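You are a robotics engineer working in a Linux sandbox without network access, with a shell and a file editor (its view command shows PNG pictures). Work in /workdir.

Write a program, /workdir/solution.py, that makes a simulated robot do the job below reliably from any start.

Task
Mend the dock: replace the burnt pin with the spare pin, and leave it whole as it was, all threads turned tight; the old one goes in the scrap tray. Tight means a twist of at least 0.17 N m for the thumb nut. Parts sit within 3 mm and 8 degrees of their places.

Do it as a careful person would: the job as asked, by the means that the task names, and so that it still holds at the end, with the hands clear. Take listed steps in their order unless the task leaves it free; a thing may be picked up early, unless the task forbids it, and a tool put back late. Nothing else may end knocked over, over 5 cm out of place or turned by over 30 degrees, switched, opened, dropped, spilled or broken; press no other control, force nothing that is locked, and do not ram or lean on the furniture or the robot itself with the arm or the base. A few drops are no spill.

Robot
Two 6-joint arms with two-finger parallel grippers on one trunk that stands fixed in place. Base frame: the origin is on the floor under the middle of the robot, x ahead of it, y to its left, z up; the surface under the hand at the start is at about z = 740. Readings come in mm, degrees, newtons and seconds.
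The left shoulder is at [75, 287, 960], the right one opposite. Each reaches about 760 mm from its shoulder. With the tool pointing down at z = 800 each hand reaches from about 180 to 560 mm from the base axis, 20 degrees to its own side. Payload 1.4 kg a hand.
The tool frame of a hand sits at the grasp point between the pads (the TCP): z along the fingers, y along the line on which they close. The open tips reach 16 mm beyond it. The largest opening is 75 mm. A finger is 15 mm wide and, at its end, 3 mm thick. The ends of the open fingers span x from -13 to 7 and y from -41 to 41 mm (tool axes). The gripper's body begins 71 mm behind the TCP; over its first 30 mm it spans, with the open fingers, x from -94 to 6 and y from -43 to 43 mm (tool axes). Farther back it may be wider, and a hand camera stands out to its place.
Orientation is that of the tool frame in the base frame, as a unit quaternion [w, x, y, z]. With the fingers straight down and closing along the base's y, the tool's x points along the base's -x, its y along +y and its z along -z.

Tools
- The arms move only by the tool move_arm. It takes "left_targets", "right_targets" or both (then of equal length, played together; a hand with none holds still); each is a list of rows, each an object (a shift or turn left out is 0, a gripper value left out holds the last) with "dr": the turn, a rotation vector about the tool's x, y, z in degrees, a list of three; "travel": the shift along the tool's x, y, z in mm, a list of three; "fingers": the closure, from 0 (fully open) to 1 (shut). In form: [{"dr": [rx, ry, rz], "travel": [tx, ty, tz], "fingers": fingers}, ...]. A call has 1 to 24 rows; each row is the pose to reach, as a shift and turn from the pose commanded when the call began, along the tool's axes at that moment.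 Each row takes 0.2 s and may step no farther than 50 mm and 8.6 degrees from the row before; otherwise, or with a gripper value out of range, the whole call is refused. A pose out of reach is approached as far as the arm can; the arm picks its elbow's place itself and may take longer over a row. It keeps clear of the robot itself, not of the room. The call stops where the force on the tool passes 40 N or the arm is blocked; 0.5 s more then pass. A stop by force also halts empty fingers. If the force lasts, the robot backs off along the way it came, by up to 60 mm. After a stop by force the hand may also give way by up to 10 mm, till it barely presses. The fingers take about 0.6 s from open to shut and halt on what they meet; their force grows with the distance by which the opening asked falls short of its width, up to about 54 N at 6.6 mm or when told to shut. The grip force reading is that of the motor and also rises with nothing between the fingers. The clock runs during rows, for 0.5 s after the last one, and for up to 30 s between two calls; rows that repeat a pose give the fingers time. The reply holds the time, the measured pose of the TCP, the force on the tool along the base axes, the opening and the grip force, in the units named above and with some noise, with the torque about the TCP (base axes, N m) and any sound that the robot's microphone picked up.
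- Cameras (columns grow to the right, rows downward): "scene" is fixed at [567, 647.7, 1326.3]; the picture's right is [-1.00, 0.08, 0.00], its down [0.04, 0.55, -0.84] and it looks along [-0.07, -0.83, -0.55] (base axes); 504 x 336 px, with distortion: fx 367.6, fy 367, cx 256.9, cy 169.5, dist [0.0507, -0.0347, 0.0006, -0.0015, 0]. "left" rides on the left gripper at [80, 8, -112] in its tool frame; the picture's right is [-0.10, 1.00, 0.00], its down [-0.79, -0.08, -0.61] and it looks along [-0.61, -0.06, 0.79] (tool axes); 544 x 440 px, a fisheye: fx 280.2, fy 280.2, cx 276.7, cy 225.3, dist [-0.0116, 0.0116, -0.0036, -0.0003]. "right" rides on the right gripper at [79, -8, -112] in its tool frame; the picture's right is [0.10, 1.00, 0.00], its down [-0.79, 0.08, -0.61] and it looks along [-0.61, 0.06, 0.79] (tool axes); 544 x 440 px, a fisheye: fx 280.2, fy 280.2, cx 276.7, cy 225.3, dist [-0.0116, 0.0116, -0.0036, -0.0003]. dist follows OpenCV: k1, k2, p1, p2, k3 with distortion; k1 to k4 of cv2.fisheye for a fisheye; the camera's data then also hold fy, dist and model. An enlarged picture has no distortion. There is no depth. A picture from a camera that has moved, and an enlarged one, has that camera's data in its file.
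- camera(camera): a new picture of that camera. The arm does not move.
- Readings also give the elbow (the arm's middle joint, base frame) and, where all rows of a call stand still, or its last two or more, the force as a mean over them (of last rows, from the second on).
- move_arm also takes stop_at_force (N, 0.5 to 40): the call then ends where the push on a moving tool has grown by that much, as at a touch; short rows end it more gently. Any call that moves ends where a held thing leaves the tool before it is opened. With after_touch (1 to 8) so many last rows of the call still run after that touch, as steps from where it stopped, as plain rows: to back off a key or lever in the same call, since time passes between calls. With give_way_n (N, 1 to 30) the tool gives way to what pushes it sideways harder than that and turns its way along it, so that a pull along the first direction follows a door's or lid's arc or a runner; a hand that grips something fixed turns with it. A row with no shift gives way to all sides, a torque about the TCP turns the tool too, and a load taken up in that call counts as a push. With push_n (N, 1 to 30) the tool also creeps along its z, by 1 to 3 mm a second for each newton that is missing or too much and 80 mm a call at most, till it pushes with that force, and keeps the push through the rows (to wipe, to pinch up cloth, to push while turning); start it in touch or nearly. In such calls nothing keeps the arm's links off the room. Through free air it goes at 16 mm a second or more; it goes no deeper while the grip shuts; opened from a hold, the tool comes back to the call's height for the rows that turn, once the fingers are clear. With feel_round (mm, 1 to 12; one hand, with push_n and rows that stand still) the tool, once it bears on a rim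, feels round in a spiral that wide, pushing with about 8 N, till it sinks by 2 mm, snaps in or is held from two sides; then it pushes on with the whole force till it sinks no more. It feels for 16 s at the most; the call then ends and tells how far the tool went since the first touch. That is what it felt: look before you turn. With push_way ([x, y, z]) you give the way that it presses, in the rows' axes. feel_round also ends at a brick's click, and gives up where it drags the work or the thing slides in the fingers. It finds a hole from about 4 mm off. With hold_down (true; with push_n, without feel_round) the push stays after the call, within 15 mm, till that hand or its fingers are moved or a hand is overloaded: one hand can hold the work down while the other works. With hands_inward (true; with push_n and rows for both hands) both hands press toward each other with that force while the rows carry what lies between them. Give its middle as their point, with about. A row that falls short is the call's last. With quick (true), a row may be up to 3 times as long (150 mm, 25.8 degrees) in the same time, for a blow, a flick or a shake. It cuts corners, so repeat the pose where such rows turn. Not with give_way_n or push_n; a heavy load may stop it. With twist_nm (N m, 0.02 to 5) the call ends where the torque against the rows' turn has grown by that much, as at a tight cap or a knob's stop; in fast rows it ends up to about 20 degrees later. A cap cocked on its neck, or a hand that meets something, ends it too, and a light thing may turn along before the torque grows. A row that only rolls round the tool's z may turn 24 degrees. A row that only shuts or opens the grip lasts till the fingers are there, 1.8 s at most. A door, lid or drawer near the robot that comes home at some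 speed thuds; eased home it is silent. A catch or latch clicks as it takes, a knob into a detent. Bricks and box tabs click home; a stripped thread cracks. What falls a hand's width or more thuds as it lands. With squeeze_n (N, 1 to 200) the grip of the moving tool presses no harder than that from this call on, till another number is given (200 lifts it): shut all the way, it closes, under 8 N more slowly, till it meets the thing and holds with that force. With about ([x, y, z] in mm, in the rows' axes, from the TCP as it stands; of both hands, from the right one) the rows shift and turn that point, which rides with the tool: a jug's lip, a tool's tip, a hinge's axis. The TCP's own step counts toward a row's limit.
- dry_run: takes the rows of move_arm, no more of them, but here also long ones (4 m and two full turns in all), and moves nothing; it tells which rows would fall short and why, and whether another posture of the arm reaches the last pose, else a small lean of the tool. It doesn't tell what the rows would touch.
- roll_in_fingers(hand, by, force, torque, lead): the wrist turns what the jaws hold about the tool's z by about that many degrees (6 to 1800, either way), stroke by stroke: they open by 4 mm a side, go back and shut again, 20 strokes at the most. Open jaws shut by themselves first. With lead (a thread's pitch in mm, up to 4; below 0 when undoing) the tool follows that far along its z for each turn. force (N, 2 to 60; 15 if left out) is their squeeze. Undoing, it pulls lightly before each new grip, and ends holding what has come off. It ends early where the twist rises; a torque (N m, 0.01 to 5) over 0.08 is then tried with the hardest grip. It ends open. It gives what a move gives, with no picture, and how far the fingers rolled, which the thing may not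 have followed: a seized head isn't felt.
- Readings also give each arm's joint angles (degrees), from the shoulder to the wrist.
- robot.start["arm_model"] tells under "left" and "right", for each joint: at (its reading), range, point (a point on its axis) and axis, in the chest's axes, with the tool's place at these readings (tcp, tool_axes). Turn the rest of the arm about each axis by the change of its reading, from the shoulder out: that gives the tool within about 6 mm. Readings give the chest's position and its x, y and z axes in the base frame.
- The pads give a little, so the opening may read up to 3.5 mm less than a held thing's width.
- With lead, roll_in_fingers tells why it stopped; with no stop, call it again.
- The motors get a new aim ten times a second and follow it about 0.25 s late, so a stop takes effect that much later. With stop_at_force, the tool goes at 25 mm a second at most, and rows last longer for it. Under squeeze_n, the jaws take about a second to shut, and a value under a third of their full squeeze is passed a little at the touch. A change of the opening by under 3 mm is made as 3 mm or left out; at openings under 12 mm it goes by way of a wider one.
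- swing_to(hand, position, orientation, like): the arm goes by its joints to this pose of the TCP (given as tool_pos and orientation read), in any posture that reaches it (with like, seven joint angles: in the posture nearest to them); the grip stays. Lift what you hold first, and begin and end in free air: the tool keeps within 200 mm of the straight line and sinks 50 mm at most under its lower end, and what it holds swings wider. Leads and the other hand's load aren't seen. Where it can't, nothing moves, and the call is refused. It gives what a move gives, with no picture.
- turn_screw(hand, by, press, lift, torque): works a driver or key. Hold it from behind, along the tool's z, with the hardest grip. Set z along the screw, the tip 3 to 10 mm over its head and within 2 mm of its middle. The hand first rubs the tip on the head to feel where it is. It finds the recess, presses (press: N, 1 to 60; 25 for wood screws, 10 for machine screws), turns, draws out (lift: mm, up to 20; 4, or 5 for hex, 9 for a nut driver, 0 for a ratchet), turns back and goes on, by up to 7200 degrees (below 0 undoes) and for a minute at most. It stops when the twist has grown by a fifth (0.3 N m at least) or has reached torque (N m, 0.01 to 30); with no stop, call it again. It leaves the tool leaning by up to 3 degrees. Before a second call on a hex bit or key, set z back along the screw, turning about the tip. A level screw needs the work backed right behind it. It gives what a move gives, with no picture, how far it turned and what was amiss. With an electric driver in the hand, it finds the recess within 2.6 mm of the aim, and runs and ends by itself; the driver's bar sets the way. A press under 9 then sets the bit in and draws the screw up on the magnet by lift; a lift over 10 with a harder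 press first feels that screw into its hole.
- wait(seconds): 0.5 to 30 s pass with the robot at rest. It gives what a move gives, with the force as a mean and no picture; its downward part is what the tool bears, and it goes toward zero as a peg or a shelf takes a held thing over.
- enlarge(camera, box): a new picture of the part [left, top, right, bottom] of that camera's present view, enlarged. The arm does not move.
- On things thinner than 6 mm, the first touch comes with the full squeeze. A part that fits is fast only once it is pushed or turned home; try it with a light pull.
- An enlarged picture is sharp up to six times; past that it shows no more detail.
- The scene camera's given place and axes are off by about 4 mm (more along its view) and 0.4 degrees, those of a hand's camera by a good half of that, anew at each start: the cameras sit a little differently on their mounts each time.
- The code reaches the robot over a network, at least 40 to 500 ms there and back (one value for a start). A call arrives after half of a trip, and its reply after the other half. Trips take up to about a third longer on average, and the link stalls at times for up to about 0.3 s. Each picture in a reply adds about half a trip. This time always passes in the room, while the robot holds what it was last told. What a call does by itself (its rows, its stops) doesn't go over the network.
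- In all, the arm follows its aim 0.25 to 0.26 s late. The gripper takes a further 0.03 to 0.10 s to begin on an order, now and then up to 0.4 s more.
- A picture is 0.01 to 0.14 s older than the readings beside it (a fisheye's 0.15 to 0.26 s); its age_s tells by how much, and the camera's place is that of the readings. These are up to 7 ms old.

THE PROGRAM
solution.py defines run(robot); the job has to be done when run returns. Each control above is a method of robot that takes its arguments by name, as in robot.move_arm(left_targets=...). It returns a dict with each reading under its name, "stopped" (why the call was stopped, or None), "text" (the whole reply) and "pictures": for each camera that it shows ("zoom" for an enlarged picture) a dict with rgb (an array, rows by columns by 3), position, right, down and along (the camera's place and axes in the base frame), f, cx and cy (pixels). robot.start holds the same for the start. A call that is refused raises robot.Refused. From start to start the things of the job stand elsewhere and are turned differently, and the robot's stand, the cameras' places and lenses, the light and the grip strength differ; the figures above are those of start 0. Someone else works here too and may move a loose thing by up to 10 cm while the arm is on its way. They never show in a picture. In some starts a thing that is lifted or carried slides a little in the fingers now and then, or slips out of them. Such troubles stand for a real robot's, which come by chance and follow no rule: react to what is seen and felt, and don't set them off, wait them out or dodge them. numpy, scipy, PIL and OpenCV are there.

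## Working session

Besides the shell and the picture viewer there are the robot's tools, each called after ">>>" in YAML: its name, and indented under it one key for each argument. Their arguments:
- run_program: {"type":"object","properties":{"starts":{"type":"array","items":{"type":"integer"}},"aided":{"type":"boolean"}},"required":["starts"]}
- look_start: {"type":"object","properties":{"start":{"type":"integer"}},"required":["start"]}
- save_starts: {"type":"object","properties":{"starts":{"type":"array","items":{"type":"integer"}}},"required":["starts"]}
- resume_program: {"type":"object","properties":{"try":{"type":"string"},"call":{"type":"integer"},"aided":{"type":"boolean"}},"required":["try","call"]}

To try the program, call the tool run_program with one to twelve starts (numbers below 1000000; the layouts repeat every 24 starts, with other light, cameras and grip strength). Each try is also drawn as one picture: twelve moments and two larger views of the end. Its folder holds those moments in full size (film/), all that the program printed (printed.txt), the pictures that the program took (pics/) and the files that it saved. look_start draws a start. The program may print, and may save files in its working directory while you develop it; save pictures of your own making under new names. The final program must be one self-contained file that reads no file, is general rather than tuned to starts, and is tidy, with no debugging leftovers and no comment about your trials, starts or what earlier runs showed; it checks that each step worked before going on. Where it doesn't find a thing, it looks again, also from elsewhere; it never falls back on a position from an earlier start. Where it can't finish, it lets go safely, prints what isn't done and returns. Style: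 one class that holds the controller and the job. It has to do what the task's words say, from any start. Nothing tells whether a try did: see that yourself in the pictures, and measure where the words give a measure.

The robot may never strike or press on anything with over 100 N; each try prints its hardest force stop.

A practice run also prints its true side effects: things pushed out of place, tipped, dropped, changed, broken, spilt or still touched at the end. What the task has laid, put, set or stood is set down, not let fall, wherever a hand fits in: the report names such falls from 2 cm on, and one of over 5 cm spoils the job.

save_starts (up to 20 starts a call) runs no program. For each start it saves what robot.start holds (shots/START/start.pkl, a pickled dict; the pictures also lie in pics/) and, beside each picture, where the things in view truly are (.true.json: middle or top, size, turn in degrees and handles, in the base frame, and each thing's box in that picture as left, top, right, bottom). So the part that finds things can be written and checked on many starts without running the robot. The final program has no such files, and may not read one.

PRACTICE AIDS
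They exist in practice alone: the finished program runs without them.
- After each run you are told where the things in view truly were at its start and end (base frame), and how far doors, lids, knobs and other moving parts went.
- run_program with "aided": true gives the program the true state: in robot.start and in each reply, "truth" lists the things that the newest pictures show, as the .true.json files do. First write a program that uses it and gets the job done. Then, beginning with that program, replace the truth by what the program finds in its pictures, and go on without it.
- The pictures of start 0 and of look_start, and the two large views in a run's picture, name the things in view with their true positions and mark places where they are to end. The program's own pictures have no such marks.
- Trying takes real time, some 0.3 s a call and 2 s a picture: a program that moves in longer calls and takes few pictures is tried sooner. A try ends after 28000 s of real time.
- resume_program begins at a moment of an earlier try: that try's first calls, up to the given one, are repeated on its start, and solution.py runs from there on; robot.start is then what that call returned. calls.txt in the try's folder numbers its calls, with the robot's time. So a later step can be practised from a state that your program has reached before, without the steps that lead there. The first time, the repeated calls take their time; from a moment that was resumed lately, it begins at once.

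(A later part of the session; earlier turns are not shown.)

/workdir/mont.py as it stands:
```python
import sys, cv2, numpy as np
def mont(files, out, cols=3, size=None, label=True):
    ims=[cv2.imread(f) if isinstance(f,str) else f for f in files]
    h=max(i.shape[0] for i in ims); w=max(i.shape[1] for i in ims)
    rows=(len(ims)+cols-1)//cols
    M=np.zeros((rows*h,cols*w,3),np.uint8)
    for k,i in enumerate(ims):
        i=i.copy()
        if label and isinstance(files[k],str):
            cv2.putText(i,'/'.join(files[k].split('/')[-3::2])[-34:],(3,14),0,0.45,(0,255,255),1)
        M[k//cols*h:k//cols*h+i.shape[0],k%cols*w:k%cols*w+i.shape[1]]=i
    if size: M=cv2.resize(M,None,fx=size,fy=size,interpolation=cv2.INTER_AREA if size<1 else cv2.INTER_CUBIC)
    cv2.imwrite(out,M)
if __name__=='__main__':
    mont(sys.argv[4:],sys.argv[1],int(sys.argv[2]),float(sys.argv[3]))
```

View /tmp/c.png

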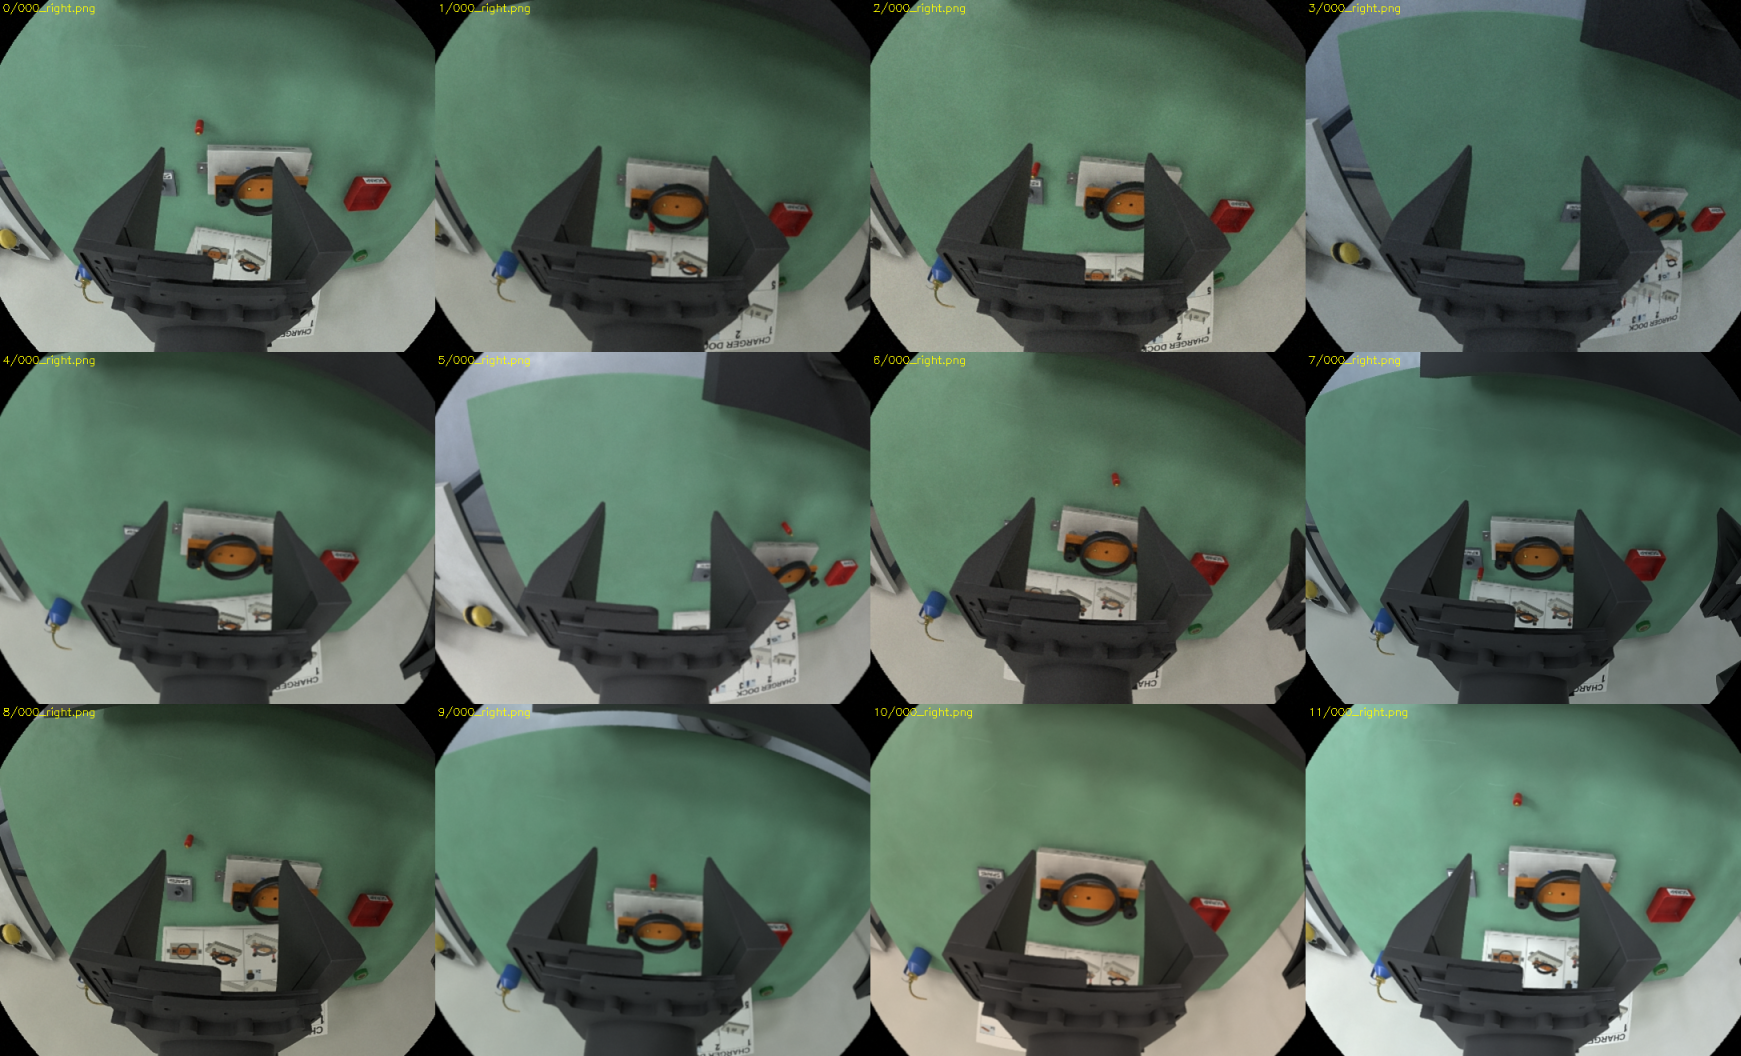

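```bash
cd /workdir; cat > solution.py <<'EOF'
import numpy as np, time, pickle
from scipy.spatial.transform import Rotation as Rot
def run(robot):
    s = robot.start
    def mv(tr=(0,0,0),dr=(0,0,0),n=1,**k):
        t=time.time()
        rows=[{'travel':[float(v)*(i+1)/n for v in tr],'dr':[float(v)*(i+1)/n for v in dr]} for i in range(n)]
        r=robot.move_arm(right_targets=rows,**k)
        print(tr,dr,'t',r['clock'],r['right_tool_pos'],r['right_orientation'],r['right_joint angles'],r['right_wrist_force'],r['right_ft_torque'],r['stopped'],list(r['pictures']),round(time.time()-t,2))
        return r
    r=mv((-130,60,80),n=6)
    print(r['text']); print(r.keys())
    r=robot.wait(seconds=2); print(r['text'])
    for ax in range(3):
        for sg in (1,-1):
            for i in range(6):
                v=[0,0,0]; v[ax]=2*sg
                mv(tuple(v))
    print(robot.dry_run(right_targets=[{'travel':[-200,0,50]}])['text'])
    r=robot.camera(camera='right'); print(r['text'], r.keys())
EOF
```

```text
(no output)
```

>>> run_program:
  starts: [0]
  aided: true

```text
start 0: the program ran to its end; ended at 34 s after 40 calls; force stops 0; side effects: none; picture: runs/003_start0/film.png
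truly, at the start (base frame, mm): spare pin middle [400.0, -263.0, 762.0], turned 66.0 degrees; insulating bridge middle [500.0, -150.0, 799.0], turned -90.0 degrees; dock ring middle [500.0, -150.0, 814.0], turned -90.0 degrees; thumb nut middle [500.0, -78.0, 823.0], turned -90.0 degrees; thumb nut middle [500.0, -222.0, 823.0], turned -90.0 degrees; dock scrap top [560.0, 150.0, 744.0], turned -90.0 degrees; spares board middle [540.0, -350.0, 750.0], turned -90.0 degrees; scrap tray middle [560.0, 150.0, 757.0], turned -90.0 degrees
truly, at the end (base frame, mm): spare pin middle [400.0, -263.0, 762.0], turned 66.0 degrees; insulating bridge middle [500.0, -150.0, 799.0], turned -90.0 degrees; dock ring middle [500.0, -150.0, 814.0], turned -90.0 degrees; thumb nut middle [500.0, -78.0, 823.0], turned -90.0 degrees; thumb nut middle [500.0, -222.0, 823.0], turned -90.0 degrees; dock scrap top [560.0, 150.0, 744.0], turned -90.0 degrees; spares board middle [540.0, -350.0, 750.0], turned -90.0 degrees; scrap tray middle [560.0, 150.0, 757.0], turned -90.0 degrees; leaflet middle [840.0, -110.0, 873.0], turned -107.0 degrees
2, 0.0, 0.4] [0.03, 0.03, 0.0] None [] 1.12
(0, -2, 0) (0, 0, 0) t 24.0 [439.9, -174.5, 907.1] [-0.014, 0.001, 1.0, 0.0] [16.3, 41.9, 0.0, 64.2, 75.4, 89.5, 16.4] [0.5, 1.6, -0.4] [-0.01, 0.02, 0.02] None [] 0.59
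(0, 0, 2) (0, 0, 0) t 24.8 [439.8, -174.7, 905.3] [-0.014, 0.001, 1.0, 0.0] [16.3, 41.9, 0.0, 64.7, 74.9, 89.5, 16.4] [1.2, 0.8, 0.5] [-0.02, 0.04, -0.05] None [] 0.55
(0, 0, 2) (0, 0, 0) t 25.6 [440.3, -174.2, 904.1] [-0.012, 0.001, 1.0, 0.001] [16.3, 41.8, 0.0, 65.0, 74.5, 89.5, 16.4] [0.5, -0.5, -0.3] [-0.03, -0.01, -0.02] None [] 0.69
(0, 0, 2) (0, 0, 0) t 26.4 [440.3, -174.6, 902.6] [-0.012, 0.001, 1.0, 0.001] [16.3, 41.9, 0.0, 65.3, 74.2, 89.5, 16.4] [0.0, -0.7, 0.8] [-0.01, 0.02, 0.02] None [] 0.63
(0, 0, 2) (0, 0, 0) t 27.2 [440.3, -174.7, 901.0] [-0.012, 0.001, 1.0, 0.001] [16.3, 41.8, 0.0, 65.7, 73.7, 89.5, 16.4] [-1.2, 0.4, 1.0] [0.0, 0.02, 0.0] None [] 0.6
(0, 0, 2) (0, 0, 0) t 28.0 [440.1, -174.6, 898.9] [-0.011, 0.001, 1.0, 0.001] [16.3, 41.7, 0.0, 66.3, 73.2, 89.5, 16.4] [2.1, 0.8, 1.0] [0.01, -0.02, -0.01] None [] 0.61
(0, 0, 2) (0, 0, 0) t 28.8 [439.8, -174.8, 897.1] [-0.012, 0.001, 1.0, 0.001] [16.3, 41.8, 0.0, 66.7, 72.8, 89.5, 16.4] [0.2, 1.4, 0.7] [0.02, -0.01, 0.0] None [] 1.09
(0, 0, -2) (0, 0, 0) t 29.6 [439.8, -174.8, 897.2] [-0.012, 0.001, 1.0, 0.001] [16.3, 41.7, 0.0, 66.7, 72.9, 89.5, 16.4] [0.3, -0.2, 0.1] [-0.01, -0.01, -0.02] None [] 0.63
(0, 0, -2) (0, 0, 0) t 30.4 [439.5, -175.1, 897.7] [-0.012, 0.001, 1.0, 0.001] [16.2, 41.8, 0.0, 66.6, 73.0, 89.5, 16.3] [-0.8, -0.1, 0.3] [0.02, -0.02, -0.04] None [] 0.6
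(0, 0, -2) (0, 0, 0) t 31.3 [440.7, -174.6, 900.6] [-0.011, 0.001, 1.0, 0.001] [16.3, 41.8, 0.0, 65.8, 73.6, 89.5, 16.4] [-0.5, 0.1, 0.4] [0.01, -0.03, 0.01] None [] 0.59
(0, 0, -2) (0, 0, 0) t 32.1 [440.4, -174.9, 901.4] [-0.012, 0.001, 1.0, 0.001] [16.3, 41.8, 0.0, 65.6, 73.8, 89.5, 16.3] [0.0, -0.3, -1.0] [0.01, -0.02, -0.05] None [] 0.62
(0, 0, -2) (0, 0, 0) t 32.9 [440.5, -174.4, 904.2] [-0.012, 0.001, 1.0, 0.001] [16.3, 41.9, 0.0, 64.9, 74.5, 89.5, 16.3] [-0.4, -0.7, 0.1] [0.01, -0.01, -0.01] None [] 0.58
(0, 0, -2) (0, 0, 0) t 33.7 [440.7, -174.7, 905.0] [-0.012, 0.001, 1.0, 0.001] [16.2, 41.8, 0.0, 64.8, 74.7, 89.5, 16.3] [-0.2, -0.5, -0.4] [0.01, -0.01, 0.0] None [] 0.61
right hand would fall short: row 1 (row 1: joint 4 at its end (1 is at the shoulder); short by 149.0 mm and 0.0 degrees; no clear posture reaches the last pose from here)
taken dict_keys(['stopped', 'text', 'taken', 'truth', 'pictures'])
```

```bash
cd /workdir; cat runs/003_start0/printed.txt | cut -c1-260; ls runs/003_start0/pics | wc -l
```

```text
(-130, 60, 80) (0, 0, 0) t 1.8 [439.3, -177.2, 910.8] [-0.01, -0.001, 1.0, 0.001] [16.0, 41.1, 0.0, 64.7, 75.4, 89.5, 15.9] [-3.2, -0.7, -0.2] [0.0, -0.03, 0.04] None [] 1.13
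clock: 1.8
left_tool_pos: [264.3, 77.9, 992.1]
left_orientation: [0.01, 0.002, 1.0, -0.007]
left_wrist_force: [0.7, 0.5, 0.2]
left_ft_torque: [-0.01, -0.01, 0.0]
left_width: 75.0
left_finger_force: 0.1
left_joint angles: [41.9, 12.2, 0.0, 88.1, 78.3, 90.2, 41.7]
left_elbow: [116.1, 249.0, 1218.2]
right_tool_pos: [439.3, -177.2, 910.8]
right_orientation: [-0.01, -0.001, 1.0, 0.001]
right_wrist_force: [-3.2, -0.7, -0.2]
right_ft_torque: [0.0, -0.03, 0.04]
right_width: 75.0
right_finger_force: 0.2
right_joint angles: [16.0, 41.1, 0.0, 64.7, 75.4, 89.5, 15.9]
right_elbow: [246.1, -246.9, 1159.1]
right joints allow a turn about the tool's z of: [100.0, -140.0]
chest position: [-0.1, -0.1, 960.1]
chest axes: [[1.0, 0.0, 0.0], [0.0, 1.0, 0.0], [0.0, 0.0, 1.0]]
dict_keys(['stopped', 'text', 'clock', 'left_tool_pos', 'left_orientation', 'left_wrist_force', 'left_ft_torque', 'left_width', 'left_finger_force', 'left_joint angles', 'left_elbow', 'right_tool_pos', 'right_orientation', 'right_wrist_force', 'right_ft_torque
clock: 4.4
left_tool_pos: [264.2, 77.9, 992.1]
left_orientation: [0.01, 0.002, 1.0, -0.007]
left_wrist_force: [1.1, -0.1, 0.4]
left_mean force: [-0.15, 0.07, -0.03]
left_ft_torque: [0.03, -0.02, 0.03]
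left_width: 75.0
left_finger_force: 0.1
left_joint angles: [41.9, 12.2, 0.0, 88.1, 78.3, 90.2, 41.7]
left_elbow: [116.1, 249.0, 1218.2]
right_tool_pos: [439.9, -176.8, 911.1]
right_orientation: [-0.009, -0.001, 1.0, 0.002]
right_wrist_force: [0.1, 0.0, -0.1]
right_mean force: [-0.53, -0.24, -0.08]
right_ft_torque: [-0.02, -0.02, 0.01]
right_width: 75.0
right_finger_force: 0.1
right_joint angles: [16.0, 41.0, 0.0, 64.7, 75.3, 89.5, 15.9]
right_elbow: [246.1, -246.9, 1159.1]
chest position: [-0.1, -0.1, 960.1]
chest axes: [[1.0, 0.0, 0.0], [0.0, 1.0, 0.0], [0.0, 0.0, 1.0]]
(2, 0, 0) (0, 0, 0) t 5.2 [439.0, -176.9, 909.2] [-0.009, -0.001, 1.0, 0.002] [16.1, 40.9, 0.0, 65.3, 74.8, 89.5, 16.0] [0.4, -0.6, 0.8] [0.0, -0.02, 0.0] None [] 0.55
(2, 0, 0) (0, 0, 0) t 6.0 [436.6, -177.1, 906.7] [-0.014, -0.001, 1.0, 0.001] [16.1, 40.8, 0.0, 66.1, 74.6, 89.5, 16.0] [1.1, -0.3, 0.4] [0.01, 0.01, 0.02] None [] 1.24
(2, 0, 0) (0, 0, 0) t 6.9 [435.4, -176.7, 907.5] [-0.013, -0.001, 1.0, 0.001] [16.2, 40.4, 0.0, 66.7, 74.3, 89.5, 16.1] [2.3, 0.9, 0.1] [-0.05, 0.03, 0.02] None [] 0.62
(2, 0, 0) (0, 0, 0) t 7.7 [433.4, -177.0, 906.6] [-0.014, -0.001, 1.0, 0.0] [16.2, 40.0, 0.0, 67.5, 74.0, 89.5, 16.1] [-0.5, 0.4, 0.0] [-0.01, 0.01, -0.03] None [] 0.61
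(2, 0, 0) (0, 0, 0) t 8.6 [431.5, -177.5, 907.1] [-0.013, -0.001, 1.0, 0.001] [16.3, 39.4, 0.0, 68.4, 73.7, 89.5, 16.1] [2.4, -0.2, 0.9] [0.0, -0.02, 0.0] None [] 0.52
(2, 0, 0) (0, 0, 0) t 9.4 [429.3, -177.4, 907.2] [-0.014, -0.002, 1.0, 0.001] [16.4, 38.9, 0.0, 69.3, 73.3, 89.5, 16.2] [1.5, 0.5, 0.2] [-0.02, 0.02, -0.02] None [] 0.61
(-2, 0, 0) (0, 0, 0) t 10.2 [430.1, -177.1, 907.9] [-0.012, -0.002, 1.0, 0.001] [16.4, 39.0, 0.0, 68.9, 73.5, 89.5, 16.2] [-0.1, -0.3, -0.1] [0.0, -0.01, 0.02] None [] 0.55
(-2, 0, 0) (0, 0, 0) t 10.9 [433.7, -177.0, 910.9] [-0.007, -0.001, 1.0, 0.003] [16.2, 39.1, 0.0, 67.9, 73.7, 89.5, 16.1] [-2.7, -0.5, -0.9] [-0.01, -0.02, -0.02] None [] 0.5
(-2, 0, 0) (0, 0, 0) t 11.8 [435.6, -176.5, 909.9] [-0.006, 0.0, 1.0, 0.003] [16.2, 39.6, 0.0, 67.3, 73.7, 89.5, 16.2] [-1.8, -0.4, -0.9] [-0.01, -0.03, 0.01] None [] 1.03
(-2, 0, 0) (0, 0, 0) t 12.6 [437.8, -175.3, 910.3] [-0.006, -0.001, 1.0, 0.003] [16.3, 40.2, 0.0, 66.2, 74.2, 89.5, 16.2] [-1.2, -0.2, -0.2] [0.02, 0.01, 0.01] None [] 0.58
(-2, 0, 0) (0, 0, 0) t 13.5 [439.4, -175.2, 910.3] [-0.006, -0.001, 1.0, 0.003] [16.2, 40.6, 0.0, 65.5, 74.5, 89.5, 16.2] [-0.6, 0.2, 0.0] [-0.03, 0.01, 0.04] None [] 0.67
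(-2, 0, 0) (0, 0, 0) t 14.3 [441.4, -175.5, 910.7] [-0.006, 0.0, 1.0, 0.003] [16.1, 41.1, 0.0, 64.6, 74.8, 89.5, 16.2] [-0.7, 0.3, 0.2] [-0.01, -0.04, -0.04] None [] 0.62
(0, 2, 0) (0, 0, 0) t 15.1 [442.2, -174.0, 910.8] [-0.005, -0.001, 1.0, 0.003] [16.3, 41.3, 0.0, 64.2, 75.0, 89.5, 16.2] [-0.4, 0.6, -0.4] [0.03, 0.0, 0.02] None [] 0.6
(0, 2, 0) (0, 0, 0) t 15.9 [441.8, -172.4, 910.8] [-0.005, -0.001, 1.0, 0.003] [16.5, 41.4, 0.0, 64.1, 75.0, 89.5, 16.4] [-0.4, 0.2, 0.2] [-0.01, 0.03, 0.03] None [] 0.59
(0, 2, 0) (0, 0, 0) t 16.7 [441.7, -170.5, 910.8] [-0.006, -0.002, 1.0, 0.003] [16.8, 41.5, 0.0, 63.8, 75.2, 89.5, 16.6] [-2.3, 0.1, 0.0] [0.03, -0.04, 0.04] None [] 0.6
(0, 2, 0) (0, 0, 0) t 17.5 [442.4, -168.3, 910.6] [-0.005, -0.001, 1.0, 0.003] [17.0, 41.9, 0.0, 63.2, 75.4, 89.5, 16.9] [-2.8, -1.1, 0.3] [0.01, 0.04, 0.01] None [] 1.32
(0, 2, 0) (0, 0, 0) t 18.3 [441.4, -166.7, 910.8] [-0.007, -0.001, 1.0, 0.002] [17.2, 42.0, 0.0, 63.1, 75.6, 89.5, 17.1] [-0.7, -0.7, -0.9] [0.04, 0.03, 0.01] None [] 0.62
(0, 2, 0) (0, 0, 0) t 19.1 [441.8, -164.5, 910.9] [-0.006, -0.001, 1.0, 0.003] [17.5, 42.1, 0.0, 62.9, 75.6, 89.5, 17.4] [-0.8, 0.1, -0.2] [0.01, 0.02, -0.01] None [] 0.61
(0, -2, 0) (0, 0, 0) t 19.9 [442.0, -165.3, 910.9] [-0.005, 0.0, 1.0, 0.003] [17.4, 42.0, 0.0, 63.0, 75.5, 89.5, 17.3] [-0.1, 0.0, -1.1] [-0.01, -0.02, 0.03] None [] 0.64
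(0, -2, 0) (0, 0, 0) t 20.7 [441.9, -166.6, 910.3] [-0.007, 0.001, 1.0, 0.003] [17.2, 42.0, 0.0, 63.1, 75.6, 89.5, 17.3] [-1.7, 0.1, -0.9] [0.0, 0.02, 0.01] None [] 0.6
(0, -2, 0) (0, 0, 0) t 21.6 [440.7, -168.8, 909.2] [-0.009, 0.001, 1.0, 0.002] [17.0, 41.9, 0.0, 63.6, 75.4, 89.5, 17.1] [2.3, 3.0, 0.9] [-0.03, 0.04, 0.01] None [] 0.62
(0, -2, 0) (0, 0, 0) t 22.4 [440.9, -170.9, 908.5] [-0.01, 0.002, 1.0, 0.002] [16.7, 41.9, 0.0, 63.7, 75.4, 89.5, 16.9] [0.0, -0.3, -0.4] [0.01, -0.03, 0.01] None [] 0.56
(0, -2, 0) (0, 0, 0) t 23.2 [441.5, -172.9, 908.7] [-0.01, 0.001, 1.0, 0.001] [16.5, 41.9, 0.0, 63.7, 75.4, 89.5, 16.6] [0.2, 0.0, 0.4] [0.03, 0.03, 0.0] None [] 1.12
(0, -2, 0) (0, 0, 0) t 24.0 [439.9, -174.5, 907.1] [-0.014, 0.001, 1.0, 0.0] [16.3, 41.9, 0.0, 64.2, 75.4, 89.5, 16.4] [0.5, 1.6, -0.4] [-0.01, 0.02, 0.02] None [] 0.59
(0, 0, 2) (0, 0, 0) t 24.8 [439.8, -174.7, 905.3] [-0.014, 0.001, 1.0, 0.0] [16.3, 41.9, 0.0, 64.7, 74.9, 89.5, 16.4] [1.2, 0.8, 0.5] [-0.02, 0.04, -0.05] None [] 0.55
(0, 0, 2) (0, 0, 0) t 25.6 [440.3, -174.2, 904.1] [-0.012, 0.001, 1.0, 0.001] [16.3, 41.8, 0.0, 65.0, 74.5, 89.5, 16.4] [0.5, -0.5, -0.3] [-0.03, -0.01, -0.02] None [] 0.69
(0, 0, 2) (0, 0, 0) t 26.4 [440.3, -174.6, 902.6] [-0.012, 0.001, 1.0, 0.001] [16.3, 41.9, 0.0, 65.3, 74.2, 89.5, 16.4] [0.0, -0.7, 0.8] [-0.01, 0.02, 0.02] None [] 0.63
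(0, 0, 2) (0, 0, 0) t 27.2 [440.3, -174.7, 901.0] [-0.012, 0.001, 1.0, 0.001] [16.3, 41.8, 0.0, 65.7, 73.7, 89.5, 16.4] [-1.2, 0.4, 1.0] [0.0, 0.02, 0.0] None [] 0.6
(0, 0, 2) (0, 0, 0) t 28.0 [440.1, -174.6, 898.9] [-0.011, 0.001, 1.0, 0.001] [16.3, 41.7, 0.0, 66.3, 73.2, 89.5, 16.4] [2.1, 0.8, 1.0] [0.01, -0.02, -0.01] None [] 0.61
(0, 0, 2) (0, 0, 0) t 28.8 [439.8, -174.8, 897.1] [-0.012, 0.001, 1.0, 0.001] [16.3, 41.8, 0.0, 66.7, 72.8, 89.5, 16.4] [0.2, 1.4, 0.7] [0.02, -0.01, 0.0] None [] 1.09
(0, 0, -2) (0, 0, 0) t 29.6 [439.8, -174.8, 897.2] [-0.012, 0.001, 1.0, 0.001] [16.3, 41.7, 0.0, 66.7, 72.9, 89.5, 16.4] [0.3, -0.2, 0.1] [-0.01, -0.01, -0.02] None [] 0.63
(0, 0, -2) (0, 0, 0) t 30.4 [439.5, -175.1, 897.7] [-0.012, 0.001, 1.0, 0.001] [16.2, 41.8, 0.0, 66.6, 73.0, 89.5, 16.3] [-0.8, -0.1, 0.3] [0.02, -0.02, -0.04] None [] 0.6
(0, 0, -2) (0, 0, 0) t 31.3 [440.7, -174.6, 900.6] [-0.011, 0.001, 1.0, 0.001] [16.3, 41.8, 0.0, 65.8, 73.6, 89.5, 16.4] [-0.5, 0.1, 0.4] [0.01, -0.03, 0.01] None [] 0.59
(0, 0, -2) (0, 0, 0) t 32.1 [440.4, -174.9, 901.4] [-0.012, 0.001, 1.0, 0.001] [16.3, 41.8, 0.0, 65.6, 73.8, 89.5, 16.3] [0.0, -0.3, -1.0] [0.01, -0.02, -0.05] None [] 0.62
(0, 0, -2) (0, 0, 0) t 32.9 [440.5, -174.4, 904.2] [-0.012, 0.001, 1.0, 0.001] [16.3, 41.9, 0.0, 64.9, 74.5, 89.5, 16.3] [-0.4, -0.7, 0.1] [0.01, -0.01, -0.01] None [] 0.58
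(0, 0, -2) (0, 0, 0) t 33.7 [440.7, -174.7, 905.0] [-0.012, 0.001, 1.0, 0.001] [16.2, 41.8, 0.0, 64.8, 74.7, 89.5, 16.3] [-0.2, -0.5, -0.4] [0.01, -0.01, 0.0] None [] 0.61
right hand would fall short: row 1 (row 1: joint 4 at its end (1 is at the shoulder); short by 149.0 mm and 0.0 degrees; no clear posture reaches the last pose from here)
taken dict_keys(['stopped', 'text', 'taken', 'truth', 'pictures'])
8
```

```bash
mkdir -p /workdir/dev; cd /workdir/dev; cat > kin.py <<'EOF'
import numpy as np
from scipy.spatial.transform import Rotation as Rot

def rotv(v):
    return Rot.from_rotvec(np.asarray(v, float), degrees=True).as_matrix()
def vec_of(R):
    return Rot.from_matrix(R).as_rotvec(degrees=True)
def pose(R=None, p=(0, 0, 0)):
    T = np.eye(4)
    if R is not None: T[:3, :3] = R
    T[:3, 3] = p
    return T
def inv(T):
    return pose(T[:3, :3].T, -T[:3, :3].T @ T[:3, 3])
DOWN = np.diag([-1.0, 1.0, -1.0])
def aim(heading, lean=0.0):
    return rotv([0, 0, heading]) @ rotv([0, -lean, 0]) @ DOWN
class Chain:
    def __init__(s, m, chest=(0,0,960)):
        k = [0,1,3,4,5,6]
        s.at = np.array(m['at'])[k]; s.range = np.array(m['range'])[k]
        s.pt = np.array(m['point'])[k] + chest; s.ax = np.array(m['axis'])[k]
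        s.ax /= np.linalg.norm(s.ax,axis=1)[:,None]
        s.T0 = pose(Rot.from_matrix(np.array(m['tool_axes']).T).as_matrix(), np.array(m['tcp']) + chest)
    def fk(s, q, jac=False):
        T = np.eye(4); P=[];A=[]
        for i in range(6):
            P.append(T[:3,:3]@s.pt[i]+T[:3,3]); A.append(T[:3,:3]@s.ax[i])
            R = rotv(s.ax[i]*(q[i]-s.at[i]))
            T = T @ pose(R, s.pt[i]-R@s.pt[i])
        T = T@s.T0
        if not jac: return T
        A=np.array(A);P=np.array(P)
        return T, np.vstack([np.cross(A,T[:3,3]-P).T*np.pi/180, A.T]), P
    def ik(s, G, q=None, n=60):
        q = s.at.copy() if q is None else np.array(q,float)
        W=np.array([1,1,1,3,3,3.])
        for _ in range(n):
            T,J,_p = s.fk(q,True)
            e = np.r_[G[:3,3]-T[:3,3], vec_of(G[:3,:3]@T[:3,:3].T)]*W
            if np.linalg.norm(e)<0.05: break
            J=J*W[:,None]
            d = np.linalg.solve(J.T@J+0.02*np.eye(6), J.T@e)
            d *= min(1,20/np.abs(d).max())
            q = np.clip(q+d, s.range[:,0], s.range[:,1])
        return q, np.linalg.norm(e)
EOF
cat > t1.py <<'EOF'
from kin import *
import pickle
np.set_printoptions(precision=1,suppress=True,linewidth=150)
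d=pickle.load(open('../shots/0/start.pkl','rb'))
C={h:Chain(d['arm_model'][h]) for h in ('left','right')}
print(C['right'].fk([16.0, 41.1, 64.7, 75.4, 89.5, 15.9])[:3,3], 'vs [439.3, -177.2, 910.8]')
c=C['right']
for z in (760,790,828,880):
  for lean in (0,5,10,15,20,30,45):
    out=[]
    for hd in (0,45,90,-90):
        best=None;q=None
        for r in range(300,760,4):
            G=pose(aim(hd,lean),[60+r,-300,z]); q,e=c.ik(G,q)
            if e<0.5 and q[2]>12: best=(r,q)
            elif best: break
        out.append(best[0] if best else None)
        if hd==0: q0=best[1]
    print(z,lean,out,q0)
EOF
python3 t1.py
```

```text
[ 439.2 -177.3  910.7] vs [439.3, -177.2, 910.8]
760 0 [488, 500, 532, 532] [ 0.  79.7 25.7 74.6 90.   0. ]
760 5 [512, 516, 532, 532] [ 0.  85.2 13.7 76.  90.   0. ]
760 10 [532, 532, 532, 532] [ 0.  81.8 20.5 67.7 90.   0. ]
760 15 [552, 548, 532, 532] [ 0.  80.  24.3 60.7 90.   0. ]
760 20 [576, 564, 532, 532] [ 0.  85.5 13.7 60.7 90.   0. ]
760 30 [616, 592, 528, 528] [ 0.  82.4 22.6 45.1 90.   0. ]
760 45 [672, 632, 516, 516] [ 0.  83.7 26.3 24.9 90.   0. ]
790 0 [488, 500, 528, 528] [ 0.  82.2 13.7 84.  90.   0. ]
790 5 [508, 512, 528, 528] [ 0.  79.9 17.7 77.4 90.   0. ]
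790 10 [528, 528, 528, 528] [ 0.  77.6 22.2 70.2 90.   0. ]
790 15 [548, 544, 528, 528] [ 0.  75.9 25.7 63.3 90.   0. ]
790 20 [572, 560, 528, 528] [ 0.  80.1 17.9 62.  90.   0. ]
790 30 [612, 588, 524, 524] [ 0.  77.4 25.9 46.7 90.   0. ]
790 45 [672, 632, 512, 512] [ 0.  81.4 24.2 29.3 90.   0. ]
828 0 [480, 492, 520, 520] [ 0.  74.6 20.5 84.9 90.   0. ]
828 5 [500, 508, 520, 520] [ 0.  73.5 22.1 79.4 90.   0. ]
828 10 [520, 520, 520, 520] [ 0.  72.1 24.7 73.3 90.   0. ]
828 15 [544, 536, 520, 520] [ 0.  77.5 13.8 73.7 90.   0. ]
828 20 [564, 552, 520, 520] [ 0.  73.4 22.7 63.8 90.   0. ]
828 30 [608, 584, 516, 516] [ 0.  75.6 20.8 53.6 90.   0. ]
828 45 [668, 628, 504, 504] [ 0.  76.8 24.9 33.2 90.   0. ]
880 0 [460, 472, 504, 504] [ 0.  62.8 31.9 85.3 90.   0. ]
880 5 [484, 492, 504, 504] [ 0.  65.6 25.9 83.6 90.   0. ]
880 10 [508, 508, 504, 504] [ 0.  71.4 13.9 84.7 90.   0. ]
880 15 [528, 524, 504, 504] [ 0.  67.3 22.3 75.4 90.   0. ]
880 20 [552, 536, 500, 500] [ 0.  71.9 13.7 74.3 90.   0. ]
880 30 [596, 568, 496, 496] [ 0.  71.8 16.4 61.8 90.   0. ]
880 45 [660, 616, 476, 476] [ 0.  73.5 19.9 41.7 90.   0. ]
```

```bash
cd /workdir/dev; cat > base.py <<'EOF'
import pickle, cv2
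def unit(v):
    v=np.asarray(v,float); return v/np.linalg.norm(v)
def cam_pose(p):
    R=np.array([p['right'],p['down'],p['along']],float).T
    return pose(Rot.from_matrix(R).as_matrix(),p['position'])
def project(p, Xc):
    Xc=np.asarray(Xc,float)
    fy=p.get('fy',p['f'])
    if p.get('model')=='fisheye':
        r=np.hypot(Xc[...,0],Xc[...,1])+1e-9; t=np.arctan2(r,Xc[...,2]); k=p['dist']; t2=t*t
        s=t*(1+t2*(k[0]+t2*(k[1]+t2*(k[2]+t2*k[3]))))/r
        x,y=Xc[...,0]*s,Xc[...,1]*s
    else:
        z=np.maximum(Xc[...,2],1e-3)
        x,y=Xc[...,0]/z,Xc[...,1]/z
        if p.get('model')=='radial':
            k1,k2,p1,p2,k3=p['dist']; r2=np.minimum(x*x+y*y,1.5); g=1+r2*(k1+r2*(k2+r2*k3))
            x,y=x*g+2*p1*x*y+p2*(r2+2*x*x), y*g+p1*(r2+2*y*y)+2*p2*x*y
    return np.stack([p['f']*x+p['cx'],fy*y+p['cy']],-1)
def apply(T,X):
    return np.asarray(X,float)@T[:3,:3].T+T[:3,3]
class Ex:
    def __init__(s,robot):
        s.robot=robot; s.r=dict(robot.start); s.n=0; s.shots=[]
        s.truth={}
        s.note(robot.start)
    def note(s,r):
        if 'clock' in r: s.r=r
        for t in r.get('truth',[]) or []: s.truth[t['name']]=t
        return r
    def T(s,h='right'):
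        w,x,y,z=s.r[h+'_orientation']
        return pose(Rot.from_quat([x,y,z,w]).as_matrix(),s.r[h+'_tool_pos'])
    def show(s,tag='',h='right'):
        r=s.r
        print(tag,'t',r['clock'],r[h+'_tool_pos'],np.round(vec_of(s.T(h)[:3,:3]@DOWN),1),'q',r[h+'_joint angles'],'F',r[h+'_wrist_force'],r[h+'_ft_torque'],'w',r[h+'_width'],r[h+'_finger_force'],r['stopped'])
    def rel(s,tr=(0,0,0),dr=(0,0,0),h='right',step=25,hold=0,fingers=None,**k):
        tr=np.array(tr,float);dr=np.array(dr,float)
        n=int(np.clip(np.ceil(max(np.linalg.norm(tr)/step,np.linalg.norm(dr)/7)),1,24-hold))
        rows=[{'travel':(tr*(i+1)/n).tolist(),'dr':(dr*(i+1)/n).tolist()} for i in range(n)]
        rows+= [dict(rows[-1]) for _ in range(hold)]
        if fingers is not None:
            for r in rows: r['fingers']=fingers
        return s.note(s.robot.move_arm(**{h+'_targets':rows},**k))
    def go(s,G,h='right',it=1,**k):
        for i in range(it):
            D=inv(s.T(h))@G
            s.rel(D[:3,3],vec_of(D[:3,:3]),h,**k)
    def pic(s,h='right',tag=''):
        r=s.robot.camera(camera=h); s.note(r)
        p=dict(r['pictures'][h]); p['read']={k:v for k,v in s.r.items() if k not in('pictures','text')}; p['tag']=tag; p['cam']=h; p['truth']=r.get('truth')
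        s.shots.append(p); s.last=p
        return p
    def zoom(s,X,rad,h='right',tag='',p=None):
        p=p or s.last
        Xc=apply(inv(cam_pose(p)),X); u=project(p,Xc); k=p['f']*rad/np.linalg.norm(Xc)
        return s.zoombox([u[0]-k,u[1]-k,u[0]+k,u[1]+k],h,tag)
    def zoombox(s,b,h='right',tag=''):
        W,H=(504,336) if h=='scene' else (544,440)
        b=[int(max(0,b[0])),int(max(0,b[1])),int(min(W,b[2])),int(min(H,b[3]))]
        r=s.robot.enlarge(camera=h,box=b)
        p=dict(r['pictures']['zoom']); p['read']={k:v for k,v in s.r.items() if k not in('pictures','text')}; p['tag']=tag; p['cam']=h; p['truth']=r.get('truth'); p['box']=b
        s.shots.append(p)
        return p
    def save(s):
        pickle.dump(s.shots,open('shots.pkl','wb'))
EOF
cat > e1.py <<'EOF'
def run(robot):
    e=Ex(robot)
    D=np.array([500,-150,800.])
    for (dx,dy,dz,hd,ln) in [(-60,0,110,10,5),(-30,0,60,0,15),(-25,-72,60,0,15),(-25,72,60,15,20),(-20,-60,80,70,10),(-30,40,80,-60,10),(-70,0,50,0,35)]:
        G=pose(aim(hd,ln),D+[dx,dy,dz])
        e.go(G,it=2); e.show()
        e.pic()
        e.zoom(D,110)
        e.zoom(D+[0,-72,20],35)
        e.zoom(D+[0,0,-10],35)
    e.go(pose(aim(0,10),[380,-150,900]))
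    e.rel(fingers=0.6,hold=4); e.show()
    e.pic(); e.zoombox([200,160,350,310])
    e.rel(fingers=1.0,hold=4); e.show()
    e.pic(); e.zoombox([230,160,320,250])
    e.save()
EOF
cat kin.py base.py e1.py > ../solution.py
```

```text
(no output)
```

>>> run_program:
  starts: [0]
  aided: true

```text
start 0: the program ran to its end; ended at 31 s after 49 calls; force stops 0; side effects: none; picture: runs/004_start0/film.png
truly, at the start (base frame, mm): spare pin middle [400.0, -263.0, 762.0], turned 66.0 degrees; insulating bridge middle [500.0, -150.0, 799.0], turned -90.0 degrees; dock ring middle [500.0, -150.0, 814.0], turned -90.0 degrees; thumb nut middle [500.0, -78.0, 823.0], turned -90.0 degrees; thumb nut middle [500.0, -222.0, 823.0], turned -90.0 degrees; dock scrap top [560.0, 150.0, 744.0], turned -90.0 degrees; spares board middle [540.0, -350.0, 750.0], turned -90.0 degrees; scrap tray middle [560.0, 150.0, 757.0], turned -90.0 degrees
truly, at the end (base frame, mm): blue pin middle [500.0, -173.0, 784.0], turned -90.0 degrees; spare pin middle [400.0, -263.0, 762.0], turned 66.0 degrees; insulating bridge middle [500.0, -150.0, 799.0], turned -90.0 degrees; dock ring middle [500.0, -150.0, 814.0], turned -90.0 degrees; thumb nut middle [500.0, -78.0, 823.0], turned -90.0 degrees; thumb nut middle [500.0, -222.0, 823.0], turned -90.0 degrees; burnt pin middle [500.0, -150.0, 784.0], turned -90.0 degrees; dock scrap top [560.0, 150.0, 744.0], turned -90.0 degrees; spares board middle [540.0, -350.0, 750.0], turned -90.0 degrees; scrap tray middle [560.0, 150.0, 757.0], turned -90.0 degrees
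 t 2.8 [440.6, -149.6, 910.2] [ 0.6 -5.3  9.9] q [20.7, 37.0, 0.0, 70.7, 67.1, 90.9, 10.8] F [0.2, 0.0, -0.1] [0.04, 0.02, 0.0] w 75.0 0.1 None
 t 5.4 [468.9, -149.5, 857.2] [ -0.1 -14.6   0.1] q [20.3, 36.5, 0.0, 83.7, 46.2, 95.2, 19.5] F [1.2, -0.1, 0.6] [0.04, 0.05, 0.02] w 75.0 0.0 None
 t 8.0 [474.4, -223.4, 858.4] [  0.3 -14.8  -0.2] q [10.3, 32.8, 0.0, 89.4, 43.2, 92.2, 10.2] F [-0.2, 0.2, -1.8] [-0.05, 0.01, -0.02] w 75.0 0.0 None
 t 11.2 [475.1, -76.8, 860.7] [  2.7 -20.   15. ] q [28.7, 39.1, 0.0, 79.1, 42.2, 94.6, 12.7] F [-1.4, -0.3, -0.7] [0.02, -0.02, 0.0] w 75.0 0.0 None
 t 14.8 [479.6, -211.5, 878.4] [ 5.9 -8.4 69.6] q [13.6, 37.9, 0.0, 76.1, 60.6, 81.9, -55.8] F [0.8, 0.8, 0.1] [-0.06, 0.01, -0.01] w 75.0 0.0 None
 t 20.8 [469.6, -109.7, 879.9] [ -5.2  -8.8 -59.8] q [23.0, 43.4, 0.0, 66.5, 69.0, 99.6, 82.9] F [-2.1, -0.8, -0.2] [0.06, -0.02, -0.03] w 75.0 0.1 None
 t 24.8 [429.4, -149.7, 849.4] [ -0.2 -34.8   0. ] q [26.0, 16.7, 0.0, 120.6, 10.8, 104.7, 21.7] F [1.3, 0.3, -1.1] [0.01, 0.01, -0.01] w 75.0 0.1 None
 t 29.1 [380.9, -150.2, 902.6] [  0.2 -10.4   0.3] q [24.1, 19.6, 0.0, 98.3, 52.4, 94.0, 23.4] F [0.6, 0.0, -0.4] [0.0, -0.01, 0.02] w 30.2 0.1 None
 t 31.2 [380.9, -150.0, 902.6] [  0.2 -10.4   0.5] q [24.1, 19.6, 0.0, 98.3, 52.4, 94.0, 23.4] F [0.2, 0.9, 0.8] [0.0, -0.01, -0.02] w 0.0 39.1 None
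```

```bash
cd /workdir; ls runs/004_start0 runs/004_start0/pics | head -30; P=runs/004_start0/pics; python3 mont.py /tmp/a.png 4 0.85 $(ls $P/*.png | tail -n +4 | head -16);  python3 mont.py /tmp/b.png 4 0.85 $(ls $P/*.png | tail -n +20 | head -16)
```

```text
runs/004_start0:
calls.txt
film
film.png
pics
printed.txt
shots.pkl
solution.py

runs/004_start0/pics:
000_left.json
000_left.png
000_right.json
000_right.png
000_scene.json
000_scene.png
003_right.json
003_right.png
004_zoom.json
004_zoom.png
005_zoom.json
005_zoom.png
006_zoom.json
006_zoom.png
010_right.json
010_right.png
011_zoom.json
011_zoom.png
012_zoom.json
012_zoom.png
```

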